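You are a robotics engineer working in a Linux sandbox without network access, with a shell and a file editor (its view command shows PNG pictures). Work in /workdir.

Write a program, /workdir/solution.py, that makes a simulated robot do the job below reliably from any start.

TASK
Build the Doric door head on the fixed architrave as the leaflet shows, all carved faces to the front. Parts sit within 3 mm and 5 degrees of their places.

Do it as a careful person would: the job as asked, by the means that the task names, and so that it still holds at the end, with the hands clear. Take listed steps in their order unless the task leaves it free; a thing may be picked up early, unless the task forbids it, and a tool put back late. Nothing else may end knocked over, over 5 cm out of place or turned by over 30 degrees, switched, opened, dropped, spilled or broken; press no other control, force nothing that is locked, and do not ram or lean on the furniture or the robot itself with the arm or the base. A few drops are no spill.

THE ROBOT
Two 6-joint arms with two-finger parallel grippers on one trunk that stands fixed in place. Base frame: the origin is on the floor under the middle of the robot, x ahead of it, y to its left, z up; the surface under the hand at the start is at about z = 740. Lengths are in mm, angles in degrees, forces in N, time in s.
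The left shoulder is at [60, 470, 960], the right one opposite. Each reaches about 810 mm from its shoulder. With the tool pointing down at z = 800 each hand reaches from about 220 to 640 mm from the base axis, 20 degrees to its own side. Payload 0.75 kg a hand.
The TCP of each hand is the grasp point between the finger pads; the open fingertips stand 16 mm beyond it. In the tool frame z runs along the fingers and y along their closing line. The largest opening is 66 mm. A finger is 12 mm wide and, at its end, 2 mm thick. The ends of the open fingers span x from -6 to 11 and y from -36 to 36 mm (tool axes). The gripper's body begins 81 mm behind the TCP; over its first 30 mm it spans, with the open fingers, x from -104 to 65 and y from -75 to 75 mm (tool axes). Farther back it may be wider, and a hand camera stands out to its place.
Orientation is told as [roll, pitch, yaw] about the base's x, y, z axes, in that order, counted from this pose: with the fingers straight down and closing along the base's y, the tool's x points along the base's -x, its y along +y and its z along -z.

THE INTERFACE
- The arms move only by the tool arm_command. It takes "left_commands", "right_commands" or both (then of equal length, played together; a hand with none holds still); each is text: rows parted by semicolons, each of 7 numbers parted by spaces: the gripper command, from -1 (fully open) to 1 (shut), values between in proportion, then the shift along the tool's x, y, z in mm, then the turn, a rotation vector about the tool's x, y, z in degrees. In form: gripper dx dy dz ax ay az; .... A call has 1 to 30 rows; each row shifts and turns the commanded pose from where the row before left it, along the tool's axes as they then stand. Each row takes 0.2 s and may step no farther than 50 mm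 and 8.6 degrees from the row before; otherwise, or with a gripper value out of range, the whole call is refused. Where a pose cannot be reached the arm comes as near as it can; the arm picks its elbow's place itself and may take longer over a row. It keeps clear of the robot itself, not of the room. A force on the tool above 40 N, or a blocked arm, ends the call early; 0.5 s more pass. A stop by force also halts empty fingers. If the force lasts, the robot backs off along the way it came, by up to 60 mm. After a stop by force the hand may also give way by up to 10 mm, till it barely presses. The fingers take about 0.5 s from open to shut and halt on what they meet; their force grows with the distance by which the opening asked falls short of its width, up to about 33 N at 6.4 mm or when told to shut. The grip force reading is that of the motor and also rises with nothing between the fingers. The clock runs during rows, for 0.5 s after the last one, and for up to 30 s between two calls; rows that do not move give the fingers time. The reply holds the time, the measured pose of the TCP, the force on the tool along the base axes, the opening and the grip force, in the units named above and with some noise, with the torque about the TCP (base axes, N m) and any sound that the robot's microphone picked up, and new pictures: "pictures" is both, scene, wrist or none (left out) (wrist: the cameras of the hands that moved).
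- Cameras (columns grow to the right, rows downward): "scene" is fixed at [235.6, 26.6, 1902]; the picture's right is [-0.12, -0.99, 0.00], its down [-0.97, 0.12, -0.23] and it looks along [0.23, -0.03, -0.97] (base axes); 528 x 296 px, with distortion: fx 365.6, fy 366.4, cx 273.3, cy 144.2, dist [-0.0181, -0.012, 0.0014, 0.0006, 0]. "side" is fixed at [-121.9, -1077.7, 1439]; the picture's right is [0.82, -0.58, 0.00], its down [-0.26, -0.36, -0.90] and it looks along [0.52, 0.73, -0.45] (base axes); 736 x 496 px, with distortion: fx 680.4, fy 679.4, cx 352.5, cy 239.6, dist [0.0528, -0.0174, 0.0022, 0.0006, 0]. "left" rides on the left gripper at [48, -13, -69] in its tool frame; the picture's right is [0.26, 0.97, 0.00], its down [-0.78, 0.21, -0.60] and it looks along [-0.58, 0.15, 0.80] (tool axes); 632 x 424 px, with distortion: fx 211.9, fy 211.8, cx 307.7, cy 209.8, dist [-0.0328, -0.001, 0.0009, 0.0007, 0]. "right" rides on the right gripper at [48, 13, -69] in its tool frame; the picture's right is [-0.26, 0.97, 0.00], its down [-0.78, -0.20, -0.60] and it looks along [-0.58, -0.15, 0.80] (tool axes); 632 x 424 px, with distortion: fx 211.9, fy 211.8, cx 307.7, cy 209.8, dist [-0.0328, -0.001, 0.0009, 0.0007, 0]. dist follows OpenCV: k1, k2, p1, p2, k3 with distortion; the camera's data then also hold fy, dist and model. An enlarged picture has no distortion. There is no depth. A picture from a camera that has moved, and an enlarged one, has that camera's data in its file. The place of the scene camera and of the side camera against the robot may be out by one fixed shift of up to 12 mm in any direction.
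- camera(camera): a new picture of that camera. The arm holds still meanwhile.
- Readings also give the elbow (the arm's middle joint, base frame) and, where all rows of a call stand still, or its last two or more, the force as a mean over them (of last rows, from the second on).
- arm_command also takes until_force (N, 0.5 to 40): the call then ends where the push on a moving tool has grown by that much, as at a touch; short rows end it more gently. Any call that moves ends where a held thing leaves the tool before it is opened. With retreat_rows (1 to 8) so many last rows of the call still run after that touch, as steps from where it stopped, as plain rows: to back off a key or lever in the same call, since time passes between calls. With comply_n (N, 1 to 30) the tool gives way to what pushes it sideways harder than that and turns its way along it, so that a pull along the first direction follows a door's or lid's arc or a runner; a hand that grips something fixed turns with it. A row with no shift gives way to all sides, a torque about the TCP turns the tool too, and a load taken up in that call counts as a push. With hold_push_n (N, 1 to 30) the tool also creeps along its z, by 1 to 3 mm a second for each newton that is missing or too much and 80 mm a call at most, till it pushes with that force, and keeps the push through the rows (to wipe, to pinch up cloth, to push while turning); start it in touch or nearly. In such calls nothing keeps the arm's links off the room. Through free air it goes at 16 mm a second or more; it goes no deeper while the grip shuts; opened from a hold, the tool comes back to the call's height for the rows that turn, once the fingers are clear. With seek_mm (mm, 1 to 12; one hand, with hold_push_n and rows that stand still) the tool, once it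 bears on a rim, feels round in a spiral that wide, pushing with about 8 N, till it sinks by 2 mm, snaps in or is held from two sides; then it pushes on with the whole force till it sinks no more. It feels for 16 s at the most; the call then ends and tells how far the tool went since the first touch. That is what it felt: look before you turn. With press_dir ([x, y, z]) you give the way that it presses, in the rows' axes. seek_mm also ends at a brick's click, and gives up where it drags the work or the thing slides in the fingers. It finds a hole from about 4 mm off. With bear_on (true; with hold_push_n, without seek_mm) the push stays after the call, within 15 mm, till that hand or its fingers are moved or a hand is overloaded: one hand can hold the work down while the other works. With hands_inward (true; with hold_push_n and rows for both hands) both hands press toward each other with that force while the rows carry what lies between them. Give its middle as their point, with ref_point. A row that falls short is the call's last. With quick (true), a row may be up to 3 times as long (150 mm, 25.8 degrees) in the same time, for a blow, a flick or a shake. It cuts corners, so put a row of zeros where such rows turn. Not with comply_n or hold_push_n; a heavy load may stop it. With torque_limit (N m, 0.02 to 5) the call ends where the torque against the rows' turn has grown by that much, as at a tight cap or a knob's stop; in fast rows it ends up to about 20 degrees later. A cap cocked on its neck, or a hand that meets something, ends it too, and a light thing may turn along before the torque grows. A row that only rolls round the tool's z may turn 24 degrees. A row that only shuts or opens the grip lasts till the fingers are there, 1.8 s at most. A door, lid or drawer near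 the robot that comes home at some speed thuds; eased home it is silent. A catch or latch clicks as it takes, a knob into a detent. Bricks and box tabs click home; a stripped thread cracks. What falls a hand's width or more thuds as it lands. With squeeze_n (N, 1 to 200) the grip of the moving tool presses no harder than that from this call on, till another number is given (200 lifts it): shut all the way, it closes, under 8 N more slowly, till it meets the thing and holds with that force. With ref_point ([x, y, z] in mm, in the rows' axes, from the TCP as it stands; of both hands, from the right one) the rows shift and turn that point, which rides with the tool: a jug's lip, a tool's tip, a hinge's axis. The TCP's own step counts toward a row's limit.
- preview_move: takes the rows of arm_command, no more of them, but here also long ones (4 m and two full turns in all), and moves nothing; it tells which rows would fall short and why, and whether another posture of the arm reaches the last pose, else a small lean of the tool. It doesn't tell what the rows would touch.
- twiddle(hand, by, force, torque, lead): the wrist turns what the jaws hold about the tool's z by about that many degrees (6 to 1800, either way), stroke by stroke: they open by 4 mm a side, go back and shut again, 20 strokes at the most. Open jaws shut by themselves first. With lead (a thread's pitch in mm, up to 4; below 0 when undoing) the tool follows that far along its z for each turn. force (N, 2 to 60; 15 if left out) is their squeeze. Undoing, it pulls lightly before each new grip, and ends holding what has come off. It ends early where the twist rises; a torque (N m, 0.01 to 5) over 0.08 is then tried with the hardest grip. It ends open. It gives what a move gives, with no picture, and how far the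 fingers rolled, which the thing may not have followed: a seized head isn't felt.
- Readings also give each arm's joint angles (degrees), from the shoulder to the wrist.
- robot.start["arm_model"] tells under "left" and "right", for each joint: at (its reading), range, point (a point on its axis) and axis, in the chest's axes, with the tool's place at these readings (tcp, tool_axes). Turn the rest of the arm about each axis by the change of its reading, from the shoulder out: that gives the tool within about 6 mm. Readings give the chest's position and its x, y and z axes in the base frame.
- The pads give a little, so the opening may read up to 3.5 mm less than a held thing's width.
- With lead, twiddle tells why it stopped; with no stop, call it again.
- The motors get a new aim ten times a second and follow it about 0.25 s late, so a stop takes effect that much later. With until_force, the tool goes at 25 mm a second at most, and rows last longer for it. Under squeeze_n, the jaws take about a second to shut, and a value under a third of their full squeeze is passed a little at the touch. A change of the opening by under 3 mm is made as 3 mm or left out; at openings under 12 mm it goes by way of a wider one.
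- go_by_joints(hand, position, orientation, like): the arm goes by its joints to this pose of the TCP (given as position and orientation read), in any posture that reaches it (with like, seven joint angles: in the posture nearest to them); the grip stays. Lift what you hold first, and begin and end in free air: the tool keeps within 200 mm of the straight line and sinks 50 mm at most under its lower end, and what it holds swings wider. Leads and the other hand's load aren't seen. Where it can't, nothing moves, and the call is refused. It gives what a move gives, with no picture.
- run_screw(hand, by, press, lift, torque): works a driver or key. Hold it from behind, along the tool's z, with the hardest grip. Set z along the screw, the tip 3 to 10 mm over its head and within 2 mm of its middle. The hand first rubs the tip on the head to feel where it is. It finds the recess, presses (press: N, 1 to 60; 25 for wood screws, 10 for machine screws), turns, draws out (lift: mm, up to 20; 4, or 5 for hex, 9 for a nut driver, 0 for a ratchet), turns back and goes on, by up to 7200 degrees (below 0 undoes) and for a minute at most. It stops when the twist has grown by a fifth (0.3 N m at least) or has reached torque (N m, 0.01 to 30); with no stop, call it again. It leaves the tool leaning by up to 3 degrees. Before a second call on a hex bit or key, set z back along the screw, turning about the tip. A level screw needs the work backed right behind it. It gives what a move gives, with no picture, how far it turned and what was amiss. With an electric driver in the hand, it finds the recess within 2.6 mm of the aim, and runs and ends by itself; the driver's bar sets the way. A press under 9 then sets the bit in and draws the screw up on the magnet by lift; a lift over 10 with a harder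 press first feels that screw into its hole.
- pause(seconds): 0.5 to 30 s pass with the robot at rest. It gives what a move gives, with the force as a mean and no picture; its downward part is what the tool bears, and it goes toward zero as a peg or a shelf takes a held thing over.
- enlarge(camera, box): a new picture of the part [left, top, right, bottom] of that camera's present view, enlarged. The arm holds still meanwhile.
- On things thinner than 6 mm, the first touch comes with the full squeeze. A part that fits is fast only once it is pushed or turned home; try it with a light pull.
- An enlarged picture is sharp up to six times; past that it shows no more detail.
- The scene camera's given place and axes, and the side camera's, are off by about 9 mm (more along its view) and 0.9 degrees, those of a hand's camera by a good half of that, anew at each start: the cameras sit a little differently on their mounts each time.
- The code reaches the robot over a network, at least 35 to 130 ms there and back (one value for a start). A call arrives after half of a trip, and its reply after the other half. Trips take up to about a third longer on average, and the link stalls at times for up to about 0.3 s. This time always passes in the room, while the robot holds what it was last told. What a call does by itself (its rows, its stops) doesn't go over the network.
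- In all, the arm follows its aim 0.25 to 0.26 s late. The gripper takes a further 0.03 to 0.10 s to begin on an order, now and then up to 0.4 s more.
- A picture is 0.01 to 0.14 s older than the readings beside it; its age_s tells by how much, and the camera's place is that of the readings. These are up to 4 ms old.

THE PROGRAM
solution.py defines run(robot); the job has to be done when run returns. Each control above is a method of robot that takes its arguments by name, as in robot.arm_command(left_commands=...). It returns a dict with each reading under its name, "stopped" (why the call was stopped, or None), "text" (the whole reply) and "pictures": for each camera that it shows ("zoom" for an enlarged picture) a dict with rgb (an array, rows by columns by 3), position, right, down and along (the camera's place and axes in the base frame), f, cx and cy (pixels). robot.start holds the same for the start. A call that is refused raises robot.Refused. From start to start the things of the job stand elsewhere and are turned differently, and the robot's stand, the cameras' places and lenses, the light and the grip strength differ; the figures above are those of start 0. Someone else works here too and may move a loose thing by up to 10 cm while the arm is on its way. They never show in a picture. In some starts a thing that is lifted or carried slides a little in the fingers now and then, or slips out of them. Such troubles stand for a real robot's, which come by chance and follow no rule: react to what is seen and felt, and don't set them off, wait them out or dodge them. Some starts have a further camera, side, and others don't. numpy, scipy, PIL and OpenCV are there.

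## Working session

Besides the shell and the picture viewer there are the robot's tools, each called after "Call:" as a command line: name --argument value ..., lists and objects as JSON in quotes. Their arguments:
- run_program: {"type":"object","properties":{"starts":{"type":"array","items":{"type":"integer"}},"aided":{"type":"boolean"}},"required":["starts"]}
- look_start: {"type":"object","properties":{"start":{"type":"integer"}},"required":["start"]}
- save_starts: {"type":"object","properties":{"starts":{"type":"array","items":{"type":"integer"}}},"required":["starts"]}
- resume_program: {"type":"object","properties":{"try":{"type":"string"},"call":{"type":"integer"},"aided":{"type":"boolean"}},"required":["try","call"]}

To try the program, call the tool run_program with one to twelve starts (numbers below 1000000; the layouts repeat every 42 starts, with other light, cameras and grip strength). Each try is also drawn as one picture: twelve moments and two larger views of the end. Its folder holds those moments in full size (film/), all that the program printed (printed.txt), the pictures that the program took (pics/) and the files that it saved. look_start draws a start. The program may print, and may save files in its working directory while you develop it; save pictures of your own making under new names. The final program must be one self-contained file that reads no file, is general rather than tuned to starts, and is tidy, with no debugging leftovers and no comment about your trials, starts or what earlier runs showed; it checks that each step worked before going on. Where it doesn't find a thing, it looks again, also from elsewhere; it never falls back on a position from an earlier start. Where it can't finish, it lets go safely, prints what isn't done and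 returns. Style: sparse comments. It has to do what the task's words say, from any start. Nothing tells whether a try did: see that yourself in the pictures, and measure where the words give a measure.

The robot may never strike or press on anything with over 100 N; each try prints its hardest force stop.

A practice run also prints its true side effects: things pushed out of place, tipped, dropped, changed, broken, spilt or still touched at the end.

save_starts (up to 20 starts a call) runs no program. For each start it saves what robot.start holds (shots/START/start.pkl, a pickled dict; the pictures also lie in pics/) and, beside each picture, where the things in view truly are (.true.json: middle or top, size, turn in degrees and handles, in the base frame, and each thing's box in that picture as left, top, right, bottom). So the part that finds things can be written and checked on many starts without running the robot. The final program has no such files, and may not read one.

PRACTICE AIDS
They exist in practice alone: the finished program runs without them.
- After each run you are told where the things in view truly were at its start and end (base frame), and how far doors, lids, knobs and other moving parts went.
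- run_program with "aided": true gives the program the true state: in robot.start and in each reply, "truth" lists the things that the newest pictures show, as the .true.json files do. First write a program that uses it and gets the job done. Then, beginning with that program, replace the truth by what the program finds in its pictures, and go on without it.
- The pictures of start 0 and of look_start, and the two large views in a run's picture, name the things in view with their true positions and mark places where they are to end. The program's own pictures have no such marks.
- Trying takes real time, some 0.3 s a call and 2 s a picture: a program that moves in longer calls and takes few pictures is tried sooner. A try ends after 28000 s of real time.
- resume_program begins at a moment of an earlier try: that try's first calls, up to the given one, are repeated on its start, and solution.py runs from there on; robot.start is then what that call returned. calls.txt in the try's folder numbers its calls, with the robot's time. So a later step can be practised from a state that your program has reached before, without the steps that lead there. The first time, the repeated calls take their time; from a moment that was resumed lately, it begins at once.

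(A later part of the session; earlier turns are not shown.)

```bash
cd /workdir; cat src/handling.py
```

```text
from world import *


# ---------------------------------------------------------------- moving, picking and placing

class Hands(World):
    def load_points(self, arm):
        points = hand_points(max(arm.gap, arm.opening))
        if not arm.held:
            return points
        return np.vstack([points, apply(arm.hold, arm.held.shape.P[::len(arm.held.shape.P) // 250])])

    def travel(self, arm, goal, team=()):
        for other in self.both:
            if other is not arm and other not in team and not other.parked:
                self.park(other)
        self.take_aim(arm)
        obstacles, points, end = self.obstacles([arm, *team]), self.load_points(arm), arm.joints(goal)
        via = np.r_[-40 * arm.side, 5, 90, 0, 70, (arm.q[5] + end[5]) / 2]
        for margin, stations in ((1, [arm.q, end]), (0.7, [arm.q, end]), (0.7, [arm.q, via, end]), (0.35, [arm.q, end]), (0.35, [arm.q, via, end])):
            legs = [route(arm, a, b, obstacles, points, margin) for a, b in zip(stations, stations[1:])]
            if all(legs):
                arm.parked = False
                return self.follow({arm: sum(legs, [])}, 2)
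        raise Setback('there is no way for the %s hand' % arm.name)

    def park(self, arm):
        self.travel(arm, arm.tool(vec(-90 * arm.side, -20, 135, 0, 65, 0)), team=self.both)
        arm.parked = True

    def rise(self, arms, by):
        n = int(by / 10) + 1
        self.follow({arm: [arm.joints(lifted(arm, arm.tool(), by * (i + 1) / n)) for i in range(n)] for arm in arms}, 2)

    def withdraw(self, arm):
        arm.bias = np.zeros(6)
        self.grip({arm: max(arm.opening, arm.gap + 8)})
        self.rise([arm], 60)

    def calibrate(self, arm):
        """Looks at the architrave from the postures that are still the least certain."""
        marks = apply(self.frame.T, self.frame.shape.P[::100])
        lens = Picture(self.robot.start['pictures'][arm.name])
        views = []
        for (x, y), (lean, tilt), roll in product(((440, 230), (520, 150), (400, 80), (470, 330)),
                                                  ((0, 5), (0, 40), (-45, 35), (45, 35)), range(0, 360, 40)):
            heading = np.arctan2(y * arm.side - arm.chain.shoulder[1], x - arm.chain.shoulder[0]) / RAD
            T = pose(rz(heading + lean) @ ry(-tilt) @ rz(roll - lean) @ DOWN, (x, y * arm.side, 915))
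            q, Q = arm.joints(T), apply(inv(T @ arm.lens), marks)
            in_view = (lens.inside(lens.project(Q), 40) & (Q[:, 2] > 50)).mean()
            if arm.chain.allows(q, -12) and apply(T, PALM)[:, 2].min() > 880 and in_view > 0.45:
                views.append(q)
        good = 0
        for _ in range(12):
            doubts = [np.linalg.slogdet(arm.expect(q)[1])[1] for q in views]
            q = views.pop(int(np.argmax(doubts) if good else np.argmin([norm(v[3:] - (0, 70, 0)) for v in views])))
            self.travel(arm, arm.tool(q))
            good += self.look(arm)
            if good == 6:
                arm.calibrated = True
                note('calib', arm.x[:18])  #D
                return
        raise Setback('the %s hand cannot find its bearings' % arm.name)

    def views(self, arm, spot, slant):
        """Tool poses from which the hand's camera sees a spot over the fingers, those first that dip by about the slant."""
        obstacles, views = self.obstacles([arm]), []
        for heading, dip, distance in product(range(-100, 101, 20), (5, 15, 25, 35, 50, 70), (170, 230)):
            R = rz(heading) @ ry(dip - 78) @ DOWN
            T = pose(R, spot - distance * (rz(heading) @ ry(dip))[:, 0] - R @ arm.lens[:3, 3])
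            P = apply(T, hand_points(arm.OPEN))
            if arm.chain.allows(arm.joints(T), -8) and min(obstacles.clearance(P), P[:, 2].min() - TABLE_Z) > 25:
                views.append((abs(heading) / 2 + abs(dip - slant) + distance / 6, T))
        return [T for _, T in sorted(views, key=lambda v: v[0])]

    def watch(self, arm, spot, rank=0):
        views = self.views(arm, spot, 0)
        if not views:
            raise Setback('the %s hand has no view' % arm.name)
        self.travel(arm, views[7 * rank % len(views)])

    def lose(self, body, why):
        self.bodies.remove(body)
        raise Setback(why % body.kind)

    def overlap(self, body, tool):
        """How far the fingers reach below the top of a body."""
        near = apply(body.T, body.shape.P[::7])
        near = near[norm(near - tool[:3, 3]) < 70]
        return near[:, 2].max(initial=TABLE_Z) - apply(tool, FINGER)[:, 2].min()

    def pick(self, body, grasps, chosen):
        """Takes a part by a grasp for each hand; False if a close look shows it turned otherwise than planned for."""
        arms, goals, planned = list(chosen), {}, body.T
        note('PICK', body.kind, body.middle, [(a.name[0], g, grasps.width[g], apply(grasps.T[g], PAD), (body.T @ grasps.taking[g])[:3, 2]) for a, g in chosen.items()])  #D
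        flat = np.abs(body.T[2, :3]).max() > 0.999 and not body.perched
        for arm, g in chosen.items():
            goal = body.T @ grasps.taking[g]
            arm.opening = grasps.opening[g]
            self.travel(arm, lifted(arm, goal, max(self.overlap(body, goal) + 20, 40)), team=list(goals))
            self.look(arm, skip=body)
            if self.inspect(body, spread((4, 4, 0.5), (0.4, 0.4, 4)) if flat else spread(4, 6)).score < 0.27:
                self.lose(body, 'the %s is not where it was')
            if apart(planned, body.T)[1] > 12:
                return False
            goals[arm] = body.T @ grasps.taking[g]
        play = min(grasps.opening[g] - grasps.width[g] for g in chosen.values()) / 2
        slack = (2, min(0.35 * play, 1.5), 1.8)
        if play < 4.5:
            above = {arm: raised(T, self.overlap(body, T) + 5) for arm, T in goals.items()}
            self.glide(above)
            self.settle(above, (3, slack[1], 3), 1.0)
        self.glide(goals, 8)
        if self.settle(goals, slack, 1.2, tries=3) > 3:
            raise Setback('the hand does not get to the %s' % body.kind)
        tools = {arm: arm.tool() for arm in arms}
        self.grip({arm: 0 for arm in arms})
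        note('  gaps', [a.gap for a in arms])  #D
        if any(not -5 < arm.gap - grasps.width[g] < 4 for arm, g in chosen.items()):
            self.grip({arm: grasps.opening[g] for arm, g in chosen.items()})
            raise Setback('the %s was missed' % body.kind)
        for arm, g in chosen.items():
            miss = inv(tools[arm]) @ goals[arm]
            arm.held, arm.release = body, grasps.opening[g]
            arm.hold = pose(ry(rotvec(miss[:3, :3])[1]), miss[:3, 3] * (1, 0, 1)) @ inv(grasps.T[g])
        body.seat = None
        return True

    def lift_clear(self, arms):
        body, obstacles = arms[0].held, self.obstacles(arms)
        P = apply(body.T, body.shape.P[::9])
        self.rise(arms, next((h for h in range(30, 90, 10) if obstacles.clearance(P + (h - 8) * UP) > 4), 90))

    def check_hold(self, arm, focus=None):
        """Looks, and measures anew how the part sits in the fingers; False if that stays in doubt."""
        self.look(arm, focus)
        body, R = arm.held, np.kron(np.eye(2), arm.tool()[:3, :3])
        held, pad = body.T, apply(arm.tool(), PAD)
        lever = np.eye(6)
        lever[:3, 3:] = np.cross(np.eye(3), body.middle - pad).T * RAD
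        cov = lever @ R @ spread((2.5, 0.6, 2.5), (1.5, 4, 1.5)) @ R.T @ lever.T
        fit = self.inspect(body, cov)
        if fit.score < 0.42:
            near, body.T = body.T, held
            down = unit(-arm.tool()[2, :3] * (1, 0, 1))
            slides = [nudge(held, R @ np.r_[ry(90) @ down * across + down * along, 0, turn, 0], pad) for along, across, turn in
                      product(range(-5, min(int(body.shape.hi[2] / 2), 30) + 1, 5), range(-10, 11, 5), range(-36, 37, 9))]
            slid = self.inspect(body, cov, self.likeliest(body, slides, 3 * cov))
            if slid.score < max(fit.score, 0.3) or slid.support < 1.4 * fit.support:
                body.T = near
                if fit.score < 0.23:
                    return False
        arm.hold = inv(arm.tool()) @ body.T
        # a dentil shows too little of itself to be steered after a long slide
        mm, deg = apart(held, body.T)
        return body.kind != 'dentil' or (mm < 6 and deg < 10)

    def check_holds(self, arms, focus=None):
        for arm in arms:
            if not self.check_hold(arm, focus and focus[arm]):
                raise Setback('the %s does not sit well in the hand' % arm.held.kind)
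        along = (inv(arms[0].tool() @ arms[0].hold) @ arms[-1].tool() @ arms[-1].hold)[0, 3] / 2
        for arm, shift in zip(arms, (along, -along)):
            arm.hold = arm.hold @ at(shift)

    def draw_in(self, arm):
        """Brings a small part low over the table to the near side of the work."""
        far = arm.held.middle[0] - self.frame.middle[0] + 70
        if far > 30 and arm.held.kind not in BOARDS and arm.held.middle[2] < TABLE_Z + 100:
            for aside in (0, 50, 100):
                end = arm.joints(at(-far, aside * arm.side) @ arm.tool())
                path = arm.chain.allows(end) and route(arm, arm.q, end, self.obstacles([arm]), self.load_points(arm), 1, BOWS[:3])
                if path:
                    return self.follow({arm: path})

    def carry(self, arms, T):
        if len(arms) == 1:
            self.draw_in(arms[0])
            return self.travel(arms[0], lifted(arms[0], T @ inv(arms[0].hold), 4))
        paths = shared_route(arms, raised(T, 4), self.obstacles(arms))
        if not paths:
            raise Setback('there is no way for the %s' % arms[0].held.kind)
        self.follow(paths, 2)

    def let_go(self, arms):
        body = arms[0].held
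        for arm in arms:
            arm.held, arm.bias, arm.heading = None, np.zeros(6), np.zeros(6)
        self.send({arm: [arm.q + arm.sag(arm.q)] for arm in arms}, 0)
        self.grip({arm: arm.release for arm in arms})
        self.rise(arms, max(max(self.overlap(body, arm.tool()) for arm in arms), 0) + 14)

    def put_down(self, arms, T):
        body = arms[0].held
        note('PUT', body.kind, T[:3, 3], rotvec(T[:3, :3]))  #D
        self.carry(arms, raised(T, 22))
        for arm in arms:
            self.check_hold(arm)
        tips = min(apply(T @ inv(arm.hold), hand_points(arm.gap))[:, 2].min() for arm in arms)
        for height, step in ((6, 12), (-3, 3)):
            self.glide({arm: raised(T, height + max(TABLE_Z + 2 - tips, 0)) @ inv(arm.hold) for arm in arms}, step)
        self.leave(arms, T[:3, :3])

    def leave(self, arms, R):
        body = arms[0].held
        T = laid(body.shape, R, np.r_[body.middle[:2], TABLE_Z])
        self.let_go(arms)
        body.T = T
        self.look(arms[0], skip=body)
        if self.inspect(body, spread((4, 4, 0.5), (0.4, 0.4, 4))).score < 0.27:
            self.lose(body, 'the %s did not stay where it was put')

    def insert(self, arms, index):
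        """Lowers the held part into its seat as far as the fingers have room, and lets go."""
        body = arms[0].held
        entry = ENTRY[body.kind]
        # each hand steers the point of the underside that is nearest to it
        spots = {arm: vec(np.clip(apply(inv(arm.hold), PAD)[0], -160, 160) * (len(arms) > 1), 0, 0) for arm in arms}

        def goals(height):
            return {arm: self.seat_pose(body.kind, index) @ at(0, AIM_Y.get(body.kind, 0), height) @ inv(arm.hold) for arm in arms}

        def points():
            return {arm: apply(arm.hold, spots[arm]) for arm in arms}

        def errors():
            return {arm: offset(T, arm.tool(), apply(arm.tool(), points()[arm])) for arm, T in goals(0).items()}

        def measure():
            over = raised(self.seat_pose(body.kind, index), entry - 12)
            feet = {arm: body.shape.P[(body.shape.P[:, 2] < 23) & (np.abs(body.shape.P[:, 0] - spots[arm][0]) < 70)] for arm in arms}
            self.check_holds(arms, {arm: np.vstack([apply(arm.tool() @ arm.hold, P), apply(over, P)]) for arm, P in feet.items()})

        def feel():
            """Presses lightly and steers while the part bears on the rim."""
            for push in (None, 1, 1, 1.5, 1.5, 1.5, 0):
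                paths = {}
                for arm, e in errors().items():
                    note('   feel', arm.name[0], e + (0, 0, entry, 0, 0, 0))  #D
                    if -e[2] > entry - 2.5:
                        e[:3] = *(e[:2] * (1 if push is None else 1.5)), e[2] + entry - 4 if push is None else -push
                        change = arm.correction(e, apply(arm.tool(), points()[arm]), np.diag(1 / vec(0.2, 0.2, 0.6, 0.5, 0.5, 0.5)))
                        paths[arm] = [arm.q + change / 2, arm.q + change]
                if not paths or push == 0:
                    return not paths
                self.follow(paths)

        def rub(radius):
            ring = [at(*(rz(45 * k)[:2, 0] * radius * min(k, 16 - k, 3) / 3), -1) for k in range(1, 17)]
            self.follow({arm: [arm.joints(D @ arm.tool()) for D in ring] for arm in arms}, learn=0)
            note('   rub', [e + (0, 0, entry, 0, 0, 0) for e in errors().values()])  #D
            return all(-e[2] < entry - 2.5 for e in errors().values())

        def is_in():
            measure()
            note('   in', [e + (0, 0, entry, 0, 0, 0) for e in errors().values()])  #D
            reach = 33 * RAD * (body.kind == 'panel')
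            return all(norm(e[:2]) < 4 and reach * abs(e[3]) - e[2] < entry - 1 and norm(e[3:]) < 5 for e in errors().values())

        def lowest():
            seat, obstacles = self.seat_pose(body.kind, index), self.obstacles(arms)
            for stop, least in product(STOPS.get(body.kind, (0,)), (1.1 if body.kind == 'panel' else -0.5,)):
                if all(np.isfinite(held_as(arm).costs(arm, body.moved(raised(seat, stop + 3 * (stop == 0))), obstacles, least=least)[0]) for arm in arms):
                    return stop
            raise Setback('the %s cannot be seated as it is held' % body.kind)

        def lower(stop):
            """False if the part goes astray on the way, or nothing bears it where its seat should."""
            if entry - stop > 30:
                self.glide(goals(entry - 12), 4, learn=0)
                if not is_in():
                    return False
            for extra in (3, 6, 10, 14):
                self.glide(goals(stop - extra + 3 * (stop > 0)), 5, learn=0)
                note('   down', list(errors().values()))  #D
                if all(-e[2] < stop + (3 if stop else 1.2) for e in errors().values()):
                    break
                if extra > 3:
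                    rub(1.5)
            return is_in() and all(e[2] < 4.5 for e in errors().values())

        measure()
        for attempt in range(5):
            stop = lowest()
            note('INSERT', body.kind, index, stop)  #D
            self.glide(goals(entry + 5), 6)
            free = np.isfinite(self.settle(goals(entry + 5), (1, 1, 3), 1.0, np.eye(3), points(), 2))
            measure()
            free = free and np.isfinite(self.settle(goals(entry + 4), (0.5, 0.5, 2.5), 0.7, np.eye(3), points(), 3))
            if free and (feel() or rub(2 + 0.5 * attempt)) and is_in() and lower(stop):
                break
            for arm in arms:
                arm.bias = np.zeros(6)
            self.rise(arms, max(entry + 7 + e[2] for e in errors().values()) if free else 12)
            measure()
        else:
            raise Setback('the %s does not go in' % body.kind)
        self.let_go(arms)
        misses = []
        for arm in arms:
            self.look(arm, skip=body)
            misses.append(self.miss(body, index, spots[arm]))
        if max(misses) > 1:
            self.confirm(body, index, spots)
        body.seat = index

    def confirm(self, body, index, spots):
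        """Looks from the front whether a part sits in its seat; if it doesn't, it counts as loose."""
        body.seat = None
        for rank in range(2):
            misses = []
            for arm, spot in spots.items():
                target = apply(self.seat_pose(body.kind, index), spot + body.shape.middle)
                self.watch(arm, target, rank)
                self.look(arm, target + lattice((0,), (-60, 60), (-50, 70)), body)
                misses.append(self.miss(body, index, spot))
            if max(misses) < 1 + 0.12 * self.reseated[body.kind, index]:
                body.seat = index
                return
        if np.isinf(min(misses)):
            self.lose(body, 'the %s is not seen in its seat')
        self.reseated[body.kind, index] = min(self.reseated[body.kind, index] + 1, 2)
        raise Setback('the %s is not seated' % body.kind)
```

```bash
cd /workdir; cat src/world.py
```

```text
from planning import *
from scipy.spatial.transform import Rotation


# ---------------------------------------------------------------- what stands where

COUNTS = dict(triglyph=4, panel=3, band=1, dentil=8, corona=1, crown=1)
ENTRY = dict(triglyph=12.0, panel=FRIEZE_H, band=12.0, dentil=BAND_H - SLOT_Z, corona=9.0, crown=9.0)
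STOPS = dict(panel=(0, 10, 20, 28, 36, 44), dentil=(0, 6))
AIM_Y = dict(triglyph=-0.4, panel=-0.4)
DROOP = pose(rx(3.7), (0, 0.5, 0))
HALF_TURN = pose(rz(180))
TURNS = np.array([rz(yaw) @ R for R in RESTS for yaw in range(0, 360, 12)] + list(Rotation.random(2000, 0).as_matrix()))
SMALL, TWO_FACED = ('triglyph', 'panel', 'dentil'), ('triglyph', 'corona', 'crown')


class World(Arms):
    """The poses of all things, kept up to date from the scene camera and the hands' cameras."""

    def __init__(self, robot):
        super().__init__(robot)
        self.fix, self.frame, self.bodies, self.sight = np.eye(4), None, [], None
        self.reseated, self.audited, self.searches = Counter(), set(), 0

    def parts(self, kind):
        return [b for b in self.bodies if b.kind == kind]

    def loose(self, *kinds):
        return [b for b in self.bodies if b.kind in kinds and b.seat is None]

    def seated(self, kind, index=0):
        return next((b for b in self.parts(kind) if b.seat == index), None)

    def seat_pose(self, kind, index=0, ideal=False):
        def under(other, k=0):
            body = None if ideal else self.seated(other, k)
            return body.T if body else self.seat_pose(other, k, True)

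        if kind == 'triglyph':
            return self.frame.T @ at(TENONS[index], 0, FRIEZE_Z)
        if kind == 'panel':
            a, b = (apply(inv(self.frame.T) @ under('triglyph', index + k), vec(x, 0, 0)) for k, x in ((0, 22), (1, -22)))
            return self.frame.T @ pose(rz((b - a)[1] / (b - a)[0] / RAD), np.r_[(a + b)[:2] / 2, FRIEZE_Z])
        if kind == 'band':
            return self.frame.T @ at(0, BAND_Y, FRIEZE_Z + FRIEZE_H)
        if kind == 'dentil':
            return under('band') @ at(SLOTS[index], -21.4, SLOT_Z)
        return under('band') @ at(0, CORONA_Y, BAND_H) if kind == 'corona' else under('corona') @ at(0, CROWN_Y, CORONA_H)

    def rest(self, kind, index, ideal=False):
        """The pose of a seated part and its covariance; a dentil hangs forward in its slot."""
        T = self.seat_pose(kind, index, ideal)
        if kind == 'dentil':
            return T @ DROOP, spread((0.3, 0.3, 0.15), (0.3, 0.8, 0.4))
        return T, spread((0.3, 0.3, 0.15), (0.05, 0.2, 0.08) if kind in BOARDS else 0.3)

    def obstacles(self, arms, without=None):
        fixtures = [apply(self.both[0].base(), box(-200, 188, -700, 700, 0, 836))]
        for arm in self.both:
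            (x, y, _), side = arm.chain.shoulder, arm.side
            fixtures.append(apply(arm.base(), box(x - 100, x + 100, y - 100, y + 100, 0, 1020)))
            if arm not in arms:
                fixtures.append(apply(arm.base(), box(x - 100, x + 85, 120 * side, y, 0, 1350)))
        return Obstacles([b for b in self.bodies if b is not without and all(b is not arm.held for arm in arms)], fixtures)

    def first_survey(self):
        pic = overhead(self.robot, self.fix)
        C = pic.given
        for again in (False, True):
            view = TopView(pic, C)
            found = [b for kind in TINTS for b in view.find(kind, COUNTS.get(kind, 1))]
            parts = [b for b in found if b.kind != 'leaflet']
            if len(parts) < 5 or not any(b.kind == 'architrave' for b in parts):
                raise Setback('the architrave and its parts are not to be seen')
            priors = {b: (b.T, spread((80, 80, 0.2), (0.2, 0.2, 80))) for b in parts}
            fit = Fit([pic], C, (pic.given, spread((6, 6, 16), 0.7)), parts, priors, (), (6, 5, 4, 3, 2, 1.5, 1, 0.8)[4 * again:], 150)
            C = fit.C
            note('scene', offset(C, pic.given, C[:3, 3]), fit.score)  #D
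        self.fix, self.bodies = C @ inv(pic.given) @ self.fix, found
        self.frame = self.parts('architrave')[0]
        for b in parts:
            b.T = laid(b.shape, rz(rotvec(fit.T[b][:3, :3])[2]), np.r_[apply(fit.T[b], b.shape.middle)[:2], TABLE_Z])
        for b in parts:
            self.tell_front(b, pic, C)
        keep('survey', pic, C, found)  #D

    def survey(self):
        """Finds the loose parts anew that are no longer where they were."""
        pic = overhead(self.robot, self.fix)
        view = TopView(pic, pic.given)
        for b in self.bodies:
            if b.perched or b.kind not in COUNTS:
                view.claim(b)
        for b in [b for kind in TINTS if kind in COUNTS for b in self.parts(kind) if not b.perched]:
            score, now = view.refine(b, view.tint(b.kind))
            mm, deg = apart(b.T, now.T)
            note('  still', b.kind, score, mm, deg)  #D
            if score > 0.25 and mm < 6 and deg < 10:
                b.T = now.T if mm > 1.5 or deg > 2 else b.T
                view.claim(b)
            else:
                self.bodies.remove(b)
        for kind in TINTS:
            for b in view.find(kind, COUNTS.get(kind, 1) - len(self.parts(kind)), kind in COUNTS):
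                self.bodies.append(b)
                b.doubtful = kind in COUNTS
                self.tell_front(b, pic, pic.given)
        keep('survey', pic, pic.given, self.bodies)  #D

    def tell_front(self, body, pic, C):
        """The crown's front shows by its outline, the corona's by its pins and a triglyph's by its grooves."""
        def suits(T):
            if body.kind == 'crown':
                view = TopView(pic, C)
                return view.slide(body.moved(T), view.tint('crown'), 4)[0]
            P = lattice((-122, -120, -118, 118, 120, 122), (-6, -4, -2), [CORONA_H + 5])
            return sample(pic.red, pic.project(apply(inv(C) @ T, P))[None]).mean()

        if body.kind == 'triglyph':
            if body.T[:2, 1] @ body.T[:2, 3] < 0:
                body.T = body.T @ HALF_TURN
            body.facing = 4.0
            self.refit(body, [pic], C, [b for b in self.bodies if b is not body], spread((3, 3, 0.1), (0.1, 0.1, 3)))
        elif body.kind in TWO_FACED:
            lead = suits(body.T) - suits(body.T @ HALF_TURN)
            body.T, body.facing = body.T if lead > 0 else body.T @ HALF_TURN, 400 * abs(lead)
            note('   facing', body.kind, 400 * lead)  #D

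    def all_in_place(self):
        """Whether the scene camera shows no bare table where a loose part should lie."""
        pic = Picture(self.robot.camera(camera='scene')['pictures']['scene'])

        def redness(P):
            uv = pic.project(apply(inv(self.fix @ pic.given), P))
            return sample(pic.red, uv[None])[0][pic.inside(uv)]

        table = np.percentile(redness(lattice(range(240, 800, 20), range(-500, 500, 20), [TABLE_Z])), 30)
        for b in self.bodies:
            if b.seat is None and b.kind in COUNTS:
                reach = max(b.shape.hi[0] - 40, 0)
                red = redness(apply(b.T, b.shape.middle + np.outer((-1.15, 0, 1.15), (reach, 0, 0)))) - table
                if (red < 0.06).any():
                    note('MOVED', b.kind, b.middle, 100 * red)  #D
                    return False
        return True

    def refit(self, body, pics, C, others, cov, guesses=(), sigmas=(3, 2, 1.3, 0.8)):
        """Fits one body anew, also turned round if its faces can be mistaken."""
        def fitted(T):
            guess = body.moved(T)
            return Fit(pics, C, None, [guess], {guess: (T, cov)}, others, sigmas)

        fit = max(map(fitted, [body.T, *guesses]), key=lambda f: f.support)
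        if body.kind in TWO_FACED and body.facing < 30 and fit.score > 0.15:
            other = fitted(fit.bodies[0].T @ HALF_TURN)
            body.facing += fit.support - other.support
            note('   facing', body.kind, fit.support, other.support, body.facing)  #D
            if body.facing < 0:
                fit, body.facing = other, -body.facing
        note('  refit', body.kind, fit.score, int(sum(fit.count.values())), offset(fit.bodies[0].T, body.T, body.middle))  #D
        if fit.score > 0.2:
            body.T = fit.bodies[0].T
        return fit

    def look(self, arm, focus=None, skip=None):
        """Corrects the arm's calibration by the things that its camera sees; `focus` points get an enlarged picture."""
        pics = [Picture(self.robot.camera(camera=arm.name)['pictures'][arm.name])]
        wide = pics[0]
        arm.q = arm.chain.joints(wide.given @ inv(arm.lens))
        C, doubt, _ = arm.expect(arm.q)
        if focus is not None:
            uv = np.clip(wide.project(apply(inv(C), focus)), 0, wide.size)
            size = np.round(wide.size * max(((np.ptp(uv, axis=0) + 30) / wide.size).max(), 0.3))
            corner = np.clip(np.round((uv.min(0) + uv.max(0) - size) / 2), 0, wide.size - size)
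            if size[0] < 0.8 * wide.size[0]:
                pics.append(Picture(self.robot.enlarge(camera=arm.name, box=np.r_[corner, corner + size].astype(int).tolist())['pictures']['zoom']))
        if arm.held:
            arm.held.T = arm.tool() @ arm.hold
        marks = [b for b in self.bodies if b.kind != 'leaflet' and b is not skip and all(b is not a.held for a in self.both)]
        others = [b for b in self.bodies if b not in marks] + [f for a in self.both for f in fingers(a.tool(), a.gap)]
        priors = {b: (b.T, spread((0.9, 0.9, 0.1), (0.2, 0.2, 1.0))) if b.seat is None else self.rest(b.kind, b.seat, True)
                  for b in marks if b is not self.frame}
        d = np.sqrt(np.diag(doubt))
        blur = wide.f[0] * np.hypot(d[:3].max() / 250, d[3:].max() * RAD)
        starts = [C]
        if blur > 2.5:
            starts += rough_poses(wide, C, marks, others, 2.2 * blur + 6, d[3:].max() * vec(-1.6, -0.8, 0, 0.8, 1.6), d[:3].max() * vec(-1.2, 0, 1.2))
        sigmas = (5, 4, 3, 2.2, 1.5, 1) if blur > 2.5 else (2.5, 1.6, 1.0, 0.8)
        fit = max((Fit([wide], start, (C, doubt), marks, priors, others, sigmas, 150) for start in starts), key=lambda f: f.support)
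        if len(pics) > 1 or blur > 2.5:
            fit = Fit(pics, fit.C, (C, doubt), marks, priors, others, (2, 1.4, 1.0, 0.8), 300)
        good = fit.score > 0.25 and fit.support > 5
        note('  look', arm.name[0], 'blur', blur, 'score', fit.score, int(sum(fit.count.values())), offset(fit.C, C, C[:3, 3]),  #D
             [b.kind[0] + '%.0f' % (100 * fit.scores[b]) for b in marks if fit.count[b] > 30 and fit.scores[b] < 0.25])  #D
        if good:
            arm.learn(arm.q, fit.C, fit.cov[:6, :6])
            for b in marks:
                if b.seat is not None and fit.count[b] > 100:
                    b.T = fit.T[b]
        self.sight = pics, arm.tool() @ arm.mount()
        keep('look', pics, self.sight[1], self.bodies, arm)  #D
        return good

    def surroundings(self, body):
        return [b for b in self.bodies if b is not body] + [f for a in self.both for f in fingers(a.tool(), a.gap)]

    def likeliest(self, body, guesses, cov, count=10):
        """Those of many rough poses that suit the last look best, each drawn to the edges there."""
        (pic, *_), C = self.sight
        others = [b for b in self.surroundings(body) if b.kind == 'finger' or b.shape.depth(apply(inv(b.T), body.middle)) < 60]

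        def support(T):
            outline = Outline(pic, C, [body.moved(T)], others, 6.0, 100)
            if len(outline.who) < 10:
                return 0
            outline.search(12)
            outline.match(5)
            return (outline.fit - 0.25).sum()

        rough = [body.moved(T) for T in sorted(guesses, key=support)[-2 * count:]]
        fits = [Fit([pic], C, None, [b], {b: (b.T, cov)}, others, (6, 4, 3, 2), 100) for b in rough]
        return [fit.bodies[0].T for fit in sorted(fits, key=lambda f: f.support)[-3:]]

    def inspect(self, body, cov, guesses=()):
        """Fits a body to the pictures of the last look."""
        others, (pics, C) = self.surroundings(body), self.sight
        fit = self.refit(body, pics[:1], C, others, cov, guesses)
        if len(pics) > 1 and fit.score > 0.2:
            fit = self.refit(body, pics, C, others, cov, (), (2, 1.4, 1.0, 0.8))
        keep('inspect', pics, C, [body], others)  #D
        return fit

    def locate(self, kind):
        """A small part of this kind that the last look shows where none is known, however it lies; or None."""
        (pic, *_), C = self.sight
        body, eye = Body(kind), C[:3, 3]
        view, obstacles = CloseView(pic, C, self.surroundings(body)), Obstacles(self.bodies)
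        tint = view.tint(kind)
        for _, blob in list(view.blobs(tint, 0.15 * np.prod(np.sort(body.shape.hi - body.shape.lo)[:2])))[:3]:
            ray = C[:3, :3] @ pic.rays(blob)[0]
            if ray[2] < -0.25:
                seats = [self.rest(kind, i)[0] for i in range(COUNTS[kind]) if not self.seated(kind, i)]
                poses = [T for T in seats if norm(np.cross(body.moved(T).middle - eye, ray)) < 25]
                poses += obstacles.landings(body.shape, TURNS, eye + 90 * ray, ray)
                tried = sorted((view.slide(body.moved(T), tint, body.shape.hi[2] * 0.7) for T in poses), key=lambda t: -t[0])
                body.T = tried[0][1].T
                guesses = self.likeliest(body, [b.T for _, b in tried[:250]], spread(5, 10), 20)
                score = self.inspect(body, spread(3, 5), guesses).score
                note('  locate', kind, blob, tried[0][0], score, body.middle, body.T[2, :3] * 10)  #D
                if score > 0.33 and view.slide(body, tint, 3)[0] > 0.27:
                    return body
        return None

    def miss(self, body, index, spot=(0, 0, 0)):
        """How far, against what is allowed, the last look shows a spot of a part from its seat; infinite if it isn't seen."""
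        (seat, cov), last = self.rest(body.kind, index), body.T
        guesses = [raised(seat, h) for h in np.arange(3, ENTRY[body.kind] + 3, 4)] + [last, raised(last, -4)]
        body.T = seat
        snug = self.inspect(body, 2 * cov)
        snug_pose, body.T = body.T, seat
        free = self.inspect(body, spread(2, 2), guesses)
        note('  MISS', body.kind, index, snug.score, snug.support, offset(snug_pose, seat, apply(seat, vec(*spot))), free.score, free.support, offset(body.T, seat, apply(seat, vec(*spot))))  #D
        if snug.score > 0.27 and (snug.support > 0.8 * free.support or body.T[2, 3] < seat[2, 3] + 0.5):
            body.T = snug_pose
        elif free.score < 0.25:
            body.T = last
            return np.inf
        e = offset(body.T, seat, apply(seat, vec(*spot)))
        return max(norm(e[:3]) / 2.3, norm(e[3:]) / 4)
```

```bash
cd /workdir; cat src/job.py
```

```text
from handling import *
from scipy.optimize import linear_sum_assignment


# ---------------------------------------------------------------- the job

class Job(Hands):
    REGRASP, PATIENCE = 7.0, 24

    def costs_at(self, body, T, obstacles, lift=40, grasps=None, taking=False):
        return np.array([(grasps or GRASPS[body.kind]).costs(arm, body.moved(T), obstacles, lift, taking=taking) for arm in self.both])

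    def start_costs(self, body):
        return self.costs_at(body, body.T, self.obstacles(self.both, body), taking=True)

    def seat_costs(self, body, index):
        seat, obstacles = self.seat_pose(body.kind, index), self.obstacles(self.both, body)
        costs = [self.costs_at(body, raised(seat, stop), obstacles, ENTRY[body.kind] + 12 - stop) + stop / (25 if stop > 6 else 3)
                 for stop in STOPS.get(body.kind, (0,))]
        return np.min(costs, 0) + GRASPS[body.kind].blindness(body.shape)

    def stands(self, body, rests, obstacles):
        """Poses in which a part could be put down on a free spot of the table."""
        grid, spots = lattice(range(275, 451, 25), range(-325, 326, 25), [TABLE_Z]), []
        room = obstacles.clearance(grid[:, None], 85) - np.abs(grid[:, 1]) / 20
        for i in np.argsort(-room):
            if room[i] > 25 and all(norm(grid[i] - spot) > 110 for spot in spots):
                spots.append(grid[i])
        for R, spot, yaw in product(rests, spots, range(0, 360, 30)):
            T = laid(body.shape, rz(yaw) @ R, spot)
            if obstacles.clearance(apply(T, body.shape.P[::40])) > 22:
                yield T

    def stages(self, body, obstacles):
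        """Free places for a board in front of the work and in line with it."""
        for x, y in product(range(255, 440, 15), range(-90, 91, 45)):
            T = laid(body.shape, self.frame.T[:3, :3], vec(x, self.frame.T[1, 3] + y, TABLE_Z))
            if obstacles.clearance(apply(T, body.shape.P[::20])) > 10:
                yield T

    def detour(self, body, start, finish):
        """The cheapest first grasp and stand from which the part can be seated after one or two regrasps."""
        obstacles = self.obstacles(self.both, body)
        poses, costs = [], []
        for rests in (RESTS[:1], RESTS[1:]):
            more = list(self.stands(body, rests, obstacles))
            poses, costs = poses + more, costs + [self.costs_at(body, T, obstacles) for T in more]
            table, onward = np.array(costs), finish
            for _ in range(2):
                by_stand = table + (table + onward).min((1, 2), keepdims=True) + self.REGRASP
                onward = by_stand.min(0)
                if np.isfinite((start + onward).min()):
                    side, g = np.unravel_index((start + onward).argmin(), start.shape)
                    return (start + onward).min(), side, g, poses[by_stand[:, side, g].argmin()]
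        return np.inf, None, None, None

    def advance(self, kind):
        """Seats one more part of a kind, or brings it nearer to that."""
        loose = [b for b in self.loose(kind) if b.perched] or self.loose(kind)
        seats = [i for i in range(COUNTS[kind]) if not self.seated(kind, i)]
        starts, ends = [self.start_costs(b) for b in loose], [self.seat_costs(loose[0], i) for i in seats]
        direct = np.array([[(start + end).min() for end in ends] for start in starts])
        staged = np.add.outer(*([min(c.min(), 50) for c in costs] for costs in (starts, ends))) + self.REGRASP + 5
        best = np.minimum(direct, staged)
        i, j = min(zip(*linear_sum_assignment(best)), key=lambda p: best[p] - ends[p[1]].min())
        body, stand = loose[i], None
        side, g = np.unravel_index((starts[i] + ends[j]).argmin(), ends[j].shape)
        if direct[i, j] > staged[i, j] - 3:
            cost, *choice = self.detour(body, starts[i], ends[j])
            if cost < direct[i, j]:
                side, g, stand = choice
            elif np.isinf(direct[i, j]):
                if self.clear_round([body], 80):
                    return
                raise Setback('no grasp is found for a %s' % kind)
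        note('PLAN', kind, seats[j], direct[i, j], staged[i, j], starts[i][side, g], ends[j][side, g], stand is not None)  #D
        self.move(body, GRASPS[kind], {self.both[side]: g}, stand, seats[j])

    def move_off(self, body, wanted, gap=0):
        """Puts a small part down elsewhere, `gap` mm clear of the wanted places; False if it can't be."""
        obstacles, start = self.obstacles(self.both, body).plus(wanted), self.start_costs(body)
        if np.isinf(start.min()):
            return False
        plans = [(start + self.costs_at(body, T, obstacles) + sum(apart(T, body.T)) / 50 + 2 * (T[0, 3] < 330), T)
                 for T in self.stands(body, [body.lie], obstacles) if Obstacles(wanted).clearance(T[None, :3, 3], 200) > gap + 30]
        costs, stand = min(plans, key=lambda p: p[0].min(), default=(start + np.inf, None))
        if np.isinf(costs.min()):
            return False
        side, g = np.unravel_index(costs.argmin(), costs.shape)
        self.move(body, GRASPS[body.kind], {self.both[side]: g}, stand)
        return True

    def clear_round(self, wanted, gap):
        """Moves off the nearest of the small parts that lie within `gap` mm of the wanted places; False if there is none."""
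        room = Obstacles(wanted)
        gaps = {b: room.clearance(apply(b.T, b.shape.corners), 200) for b in self.loose(*SMALL) if b not in wanted}
        return any(gaps[b] < gap and self.move_off(b, wanted, gap) for b in sorted(gaps, key=gaps.get))

    def make_room(self):
        """Moves a part off that would be hard to take beside the grown work; False if there is none."""
        standing = [b for b in self.bodies if b not in self.loose(*COUNTS)]
        for kinds in (('triglyph', 'panel'), ('band', 'dentil')):
            built = [Body(k, self.seat_pose(k, i, True)) for k in kinds for i in range(COUNTS[k])]
            for body in self.loose(kinds[1]):
                now, later = (self.costs_at(body, body.T, Obstacles(standing + more), taking=True).min() for more in ([], built))
                if later > max(4, now + 1.5):
                    hindered = self.start_costs(body).min() > min(later - 1, now + 3)
                    if hindered and self.clear_round([body], 80) or self.move_off(body, built):
                        return True
        return False

    def drag(self, body, cost):
        """Draws a board along the table by its end to where it costs less to take; False if it can't be."""
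        ends, obstacles = BOARDS[body.kind], self.obstacles(self.both, body)
        start, plans = self.costs_at(body, body.T, obstacles, 40, ends), []
        for way in (-1, 1):
            for by in range(20, 260, 20):
                T = body.T @ at(way * by)
                if obstacles.clearance(apply(T, body.shape.P[::5])) < min(obstacles.clearance(apply(body.T, body.shape.P[::5])) - 2, 6):
                    break
                then = self.costs_at(body, T, obstacles).min()
                if then < cost - 2 and by > 50:
                    plans.append((start + self.costs_at(body, T, obstacles, 40, ends) + 2 * then + by / 100, way * by))
        costs, by = min(plans, key=lambda p: p[0].min(), default=(start + np.inf, 0))
        if np.isinf(costs.min()):
            return False
        side, g = np.unravel_index(costs.argmin(), costs.shape)
        arm, R = self.both[side], body.T[:3, :3]
        note('DRAG', body.kind, by)  #D
        if self.pick(body, ends, {arm: g}):
            self.glide({arm: at(*(R[:, 0] * by + 2 * UP)) @ arm.tool()}, 8, learn=0)
            self.leave([arm], R)
        return True

    def advance_board(self, kind):
        """Seats a board with both hands, or lays it down with one where both can take it."""
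        body, ends = self.parts(kind)[0], BOARDS[kind]
        obstacles, seat = self.obstacles(self.both, body), self.seat_pose(kind)
        finish = self.costs_at(body, seat, obstacles, ENTRY[kind] + 16, ends)
        costs = finish + self.costs_at(body, body.T, obstacles, 40, ends)
        note('PLAN', kind, costs.min(1), finish.min(1))  #D
        if (costs.min(1) < finish.min(1) + 8).all():
            return self.move(body, ends, dict(zip(self.both, costs.argmin(1))), seat=0)
        start, plans = self.costs_at(body, body.T, obstacles), []
        lane = [body, body.moved(body.T @ at(-220 * np.sign(body.T[0, 0])))]
        if start.min() > 5 and (self.drag(body, start.min()) or self.clear_round(lane, 12)):
            return
        for T in self.stages(body, obstacles):
            one = start + self.costs_at(body, T, obstacles)
            two = (finish + self.costs_at(body, T, obstacles, 40, ends)).min(1).sum()
            tight = 30 / obstacles.clearance(apply(T, body.shape.P[::20])) + abs(T[1, 3] - seat[1, 3]) / 100
            plans.append((one.min() + two + tight, *np.unravel_index(one.argmin(), one.shape), T))
        cost, side, g, stand = min(plans, key=lambda p: p[0], default=(np.inf, 0, 0, 0))
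        if np.isfinite(cost):
            self.move(body, GRASPS[kind], {self.both[side]: g}, stand)
        elif not self.clear_round([body, body.moved(at(270 - seat[0, 3], 0, TABLE_Z - seat[2, 3]) @ seat)], 25):
            raise Setback('no grasp is found for the %s' % kind)

    def move(self, body, grasps, chosen, stand=None, seat=None):
        arms = list(chosen)
        try:
            if not self.pick(body, grasps, chosen):
                return
            self.lift_clear(arms)
            self.check_holds(arms)
            if stand is not None:
                return self.put_down(arms, stand)
            self.carry(arms, raised(self.seat_pose(body.kind, seat), ENTRY[body.kind] + 13))
            self.insert(arms, seat)
        except Setback:
            for g in chosen.values():
                grasps.distrust(g)
            raise

    def set_aside(self, arms):
        """Puts what the hands hold down on a free spot."""
        body = arms[0].held
        self.lift_clear(arms)
        obstacles, grasps = self.obstacles(arms), [held_as(arm) for arm in arms]
        stands = list(self.stands(body, [body.lie], obstacles))
        if body.kind in BOARDS:
            stands += list(self.stages(body, obstacles))
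        for drop in (0, 8, 20):
            costs = [sum(g.costs(arm, body.moved(raised(T, drop)), obstacles, 30, 0)[0] for arm, g in zip(arms, grasps))
                     + apart(T, body.T)[1] / 30 + apart(T, body.T)[0] / 200 for T in stands]
            if np.isfinite(costs).any():
                return self.put_down(arms, stands[np.argmin(costs)])
        raise Setback('there is no place for the %s' % body.kind)

    def clear_hands(self):
        for arm in self.both:
            if arm.held and arm.gap < 12:
                body, arm.held = arm.held, None
                if not any(other.held for other in self.both):
                    self.bodies.remove(body)
                self.withdraw(arm)
        holders = [arm for arm in self.both if arm.held]
        if holders:
            self.set_aside(holders)
        for arm in self.both:
            if not arm.parked:
                self.withdraw(arm)
        for arm in self.both:
            if not arm.parked:
                self.park(arm)

    def audit(self, kind):
        """Looks over the seated parts of a kind from the front before they are covered."""
        for arm in self.both:
            parts = [b for b in self.parts(kind) if arm.side * (b.middle[1] - self.frame.T[1, 3] - 5) > 0]
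            middles = np.array([b.middle for b in parts])
            self.watch(arm, middles.mean(0))
            self.look(arm, np.vstack([middles + (0, s * 50, s * 50) for s in (-1, 1)]))
            for b in [b for b in parts if self.miss(b, b.seat) > 1 + 0.12 * self.reseated[kind, b.seat]]:
                self.confirm(b, b.seat, {arm: np.zeros(3)})
        self.audited.add(kind)

    def look_over(self, spot, rank=0, skip=None):
        """Looks down at a spot with the nearer hand or else the other; False if neither has a view."""
        for arm in sorted(self.both, key=lambda arm: -arm.side * spot[1]):
            views = self.views(arm, spot, 50)
            if views:
                self.travel(arm, views[7 * rank % len(views)])
                self.look(arm, skip=skip)
                return True
        return False

    def examine(self, body):
        """Takes a close look at a part that has come to lie somewhere new, for it may lean on something."""
        body.doubtful, flat = False, body.T
        if not self.look_over(body.middle, skip=body) or self.inspect(body, LYING).score > 0.4:
            return
        if body.kind in BOARDS:
            leans = [laid(body.shape, flat[:3, :3] @ ry(a) @ rx(b), np.r_[body.middle[:2], TABLE_Z])
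                     for a, b in product(range(-24, 25, 2), range(-40, 41, 10))]
            self.inspect(body, spread(4, 3), self.likeliest(body, leans, spread(6, 5)))
        else:
            self.bodies.remove(body)
            self.bodies.append(self.locate(body.kind) or body)

    def search(self, kind):
        """Looks for a missing part with the hands' cameras: along the work first, then over the table."""
        top = max(apply(b.T, b.shape.corners)[:, 2].max() for b in self.bodies if b is self.frame or b.seat is not None)
        spots = [apply(self.frame.T, vec(x, y, z)) for y, z in ((0, top - TABLE_Z), (-50, 20)) for x in (-120, 120)]
        spots += [vec(x, y, TABLE_Z) for x, y in ((280, -150), (280, 150), *product((420, 680), (-380, 380)))]
        self.searches += 1
        for spot in spots if kind not in BOARDS else ():
            body = self.look_over(spot, self.searches - 1) and self.locate(kind)
            if body:
                self.searches = 0
                return self.bodies.append(body)
        raise Setback('a %s is missing' % kind)

    def undone(self):
        return {kind: n - sum(b.seat is not None for b in self.parts(kind)) for kind, n in COUNTS.items()}

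    def step(self):
        """Does the next thing that is to be done."""
        kind = next(k for k, n in self.undone().items() if n)
        covered = dict(band='panel', corona='dentil').get(kind)
        if covered and covered not in self.audited:
            return self.audit(covered)
        if not self.all_in_place():
            raise Setback('a part has been moved')
        for other, count in COUNTS.items():
            needed = other == kind and not self.loose(kind)
            if len(self.parts(other)) < count and (needed or not self.searches):
                return self.search(other)
        for body in self.bodies:
            if body.doubtful:
                return self.examine(body)
        if kind in BOARDS:
            self.advance_board(kind)
        elif kind == 'dentil' or not self.make_room():
            self.advance(kind)

    def prepare(self):
        for arm in self.both:
            self.park(arm)
        if not self.frame:
            self.first_survey()
        for arm in self.both:
            if not arm.calibrated:
                self.calibrate(arm)

    def work(self):
        """Goes on until all is seated, or until many steps in a row have seated nothing."""
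        fewest, idle, trouble = sum(COUNTS.values()), 0, False
        while fewest and idle < self.PATIENCE:
            try:
                if not all(arm.calibrated for arm in self.both):
                    self.prepare()
                elif trouble:
                    self.clear_hands()
                    self.survey()
                trouble = False
                keep('state', self)  #D
                self.step()
            except (Setback, ValueError, self.robot.Refused) as setback:
                keep('setback', setback)  #D
                print('Setback:', setback)
                trouble = True
            left = sum(self.undone().values())
            fewest, idle = min(left, fewest), idle + 1 if left >= fewest else 0

    def finish(self):
        """Takes the hands clear and tells what is left to do."""
        for _ in range(3):
            try:
                self.clear_hands()
                break
            except (Setback, ValueError, self.robot.Refused) as setback:
                print('Setback:', setback)
        left = ', '.join('%d x %s' % (n, kind) for kind, n in self.undone().items() if n)
        print('Not seated: ' + left if left else 'The door head is built.')


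def run(robot):
    job = Job(robot)
    job.work()
    job.finish()
```

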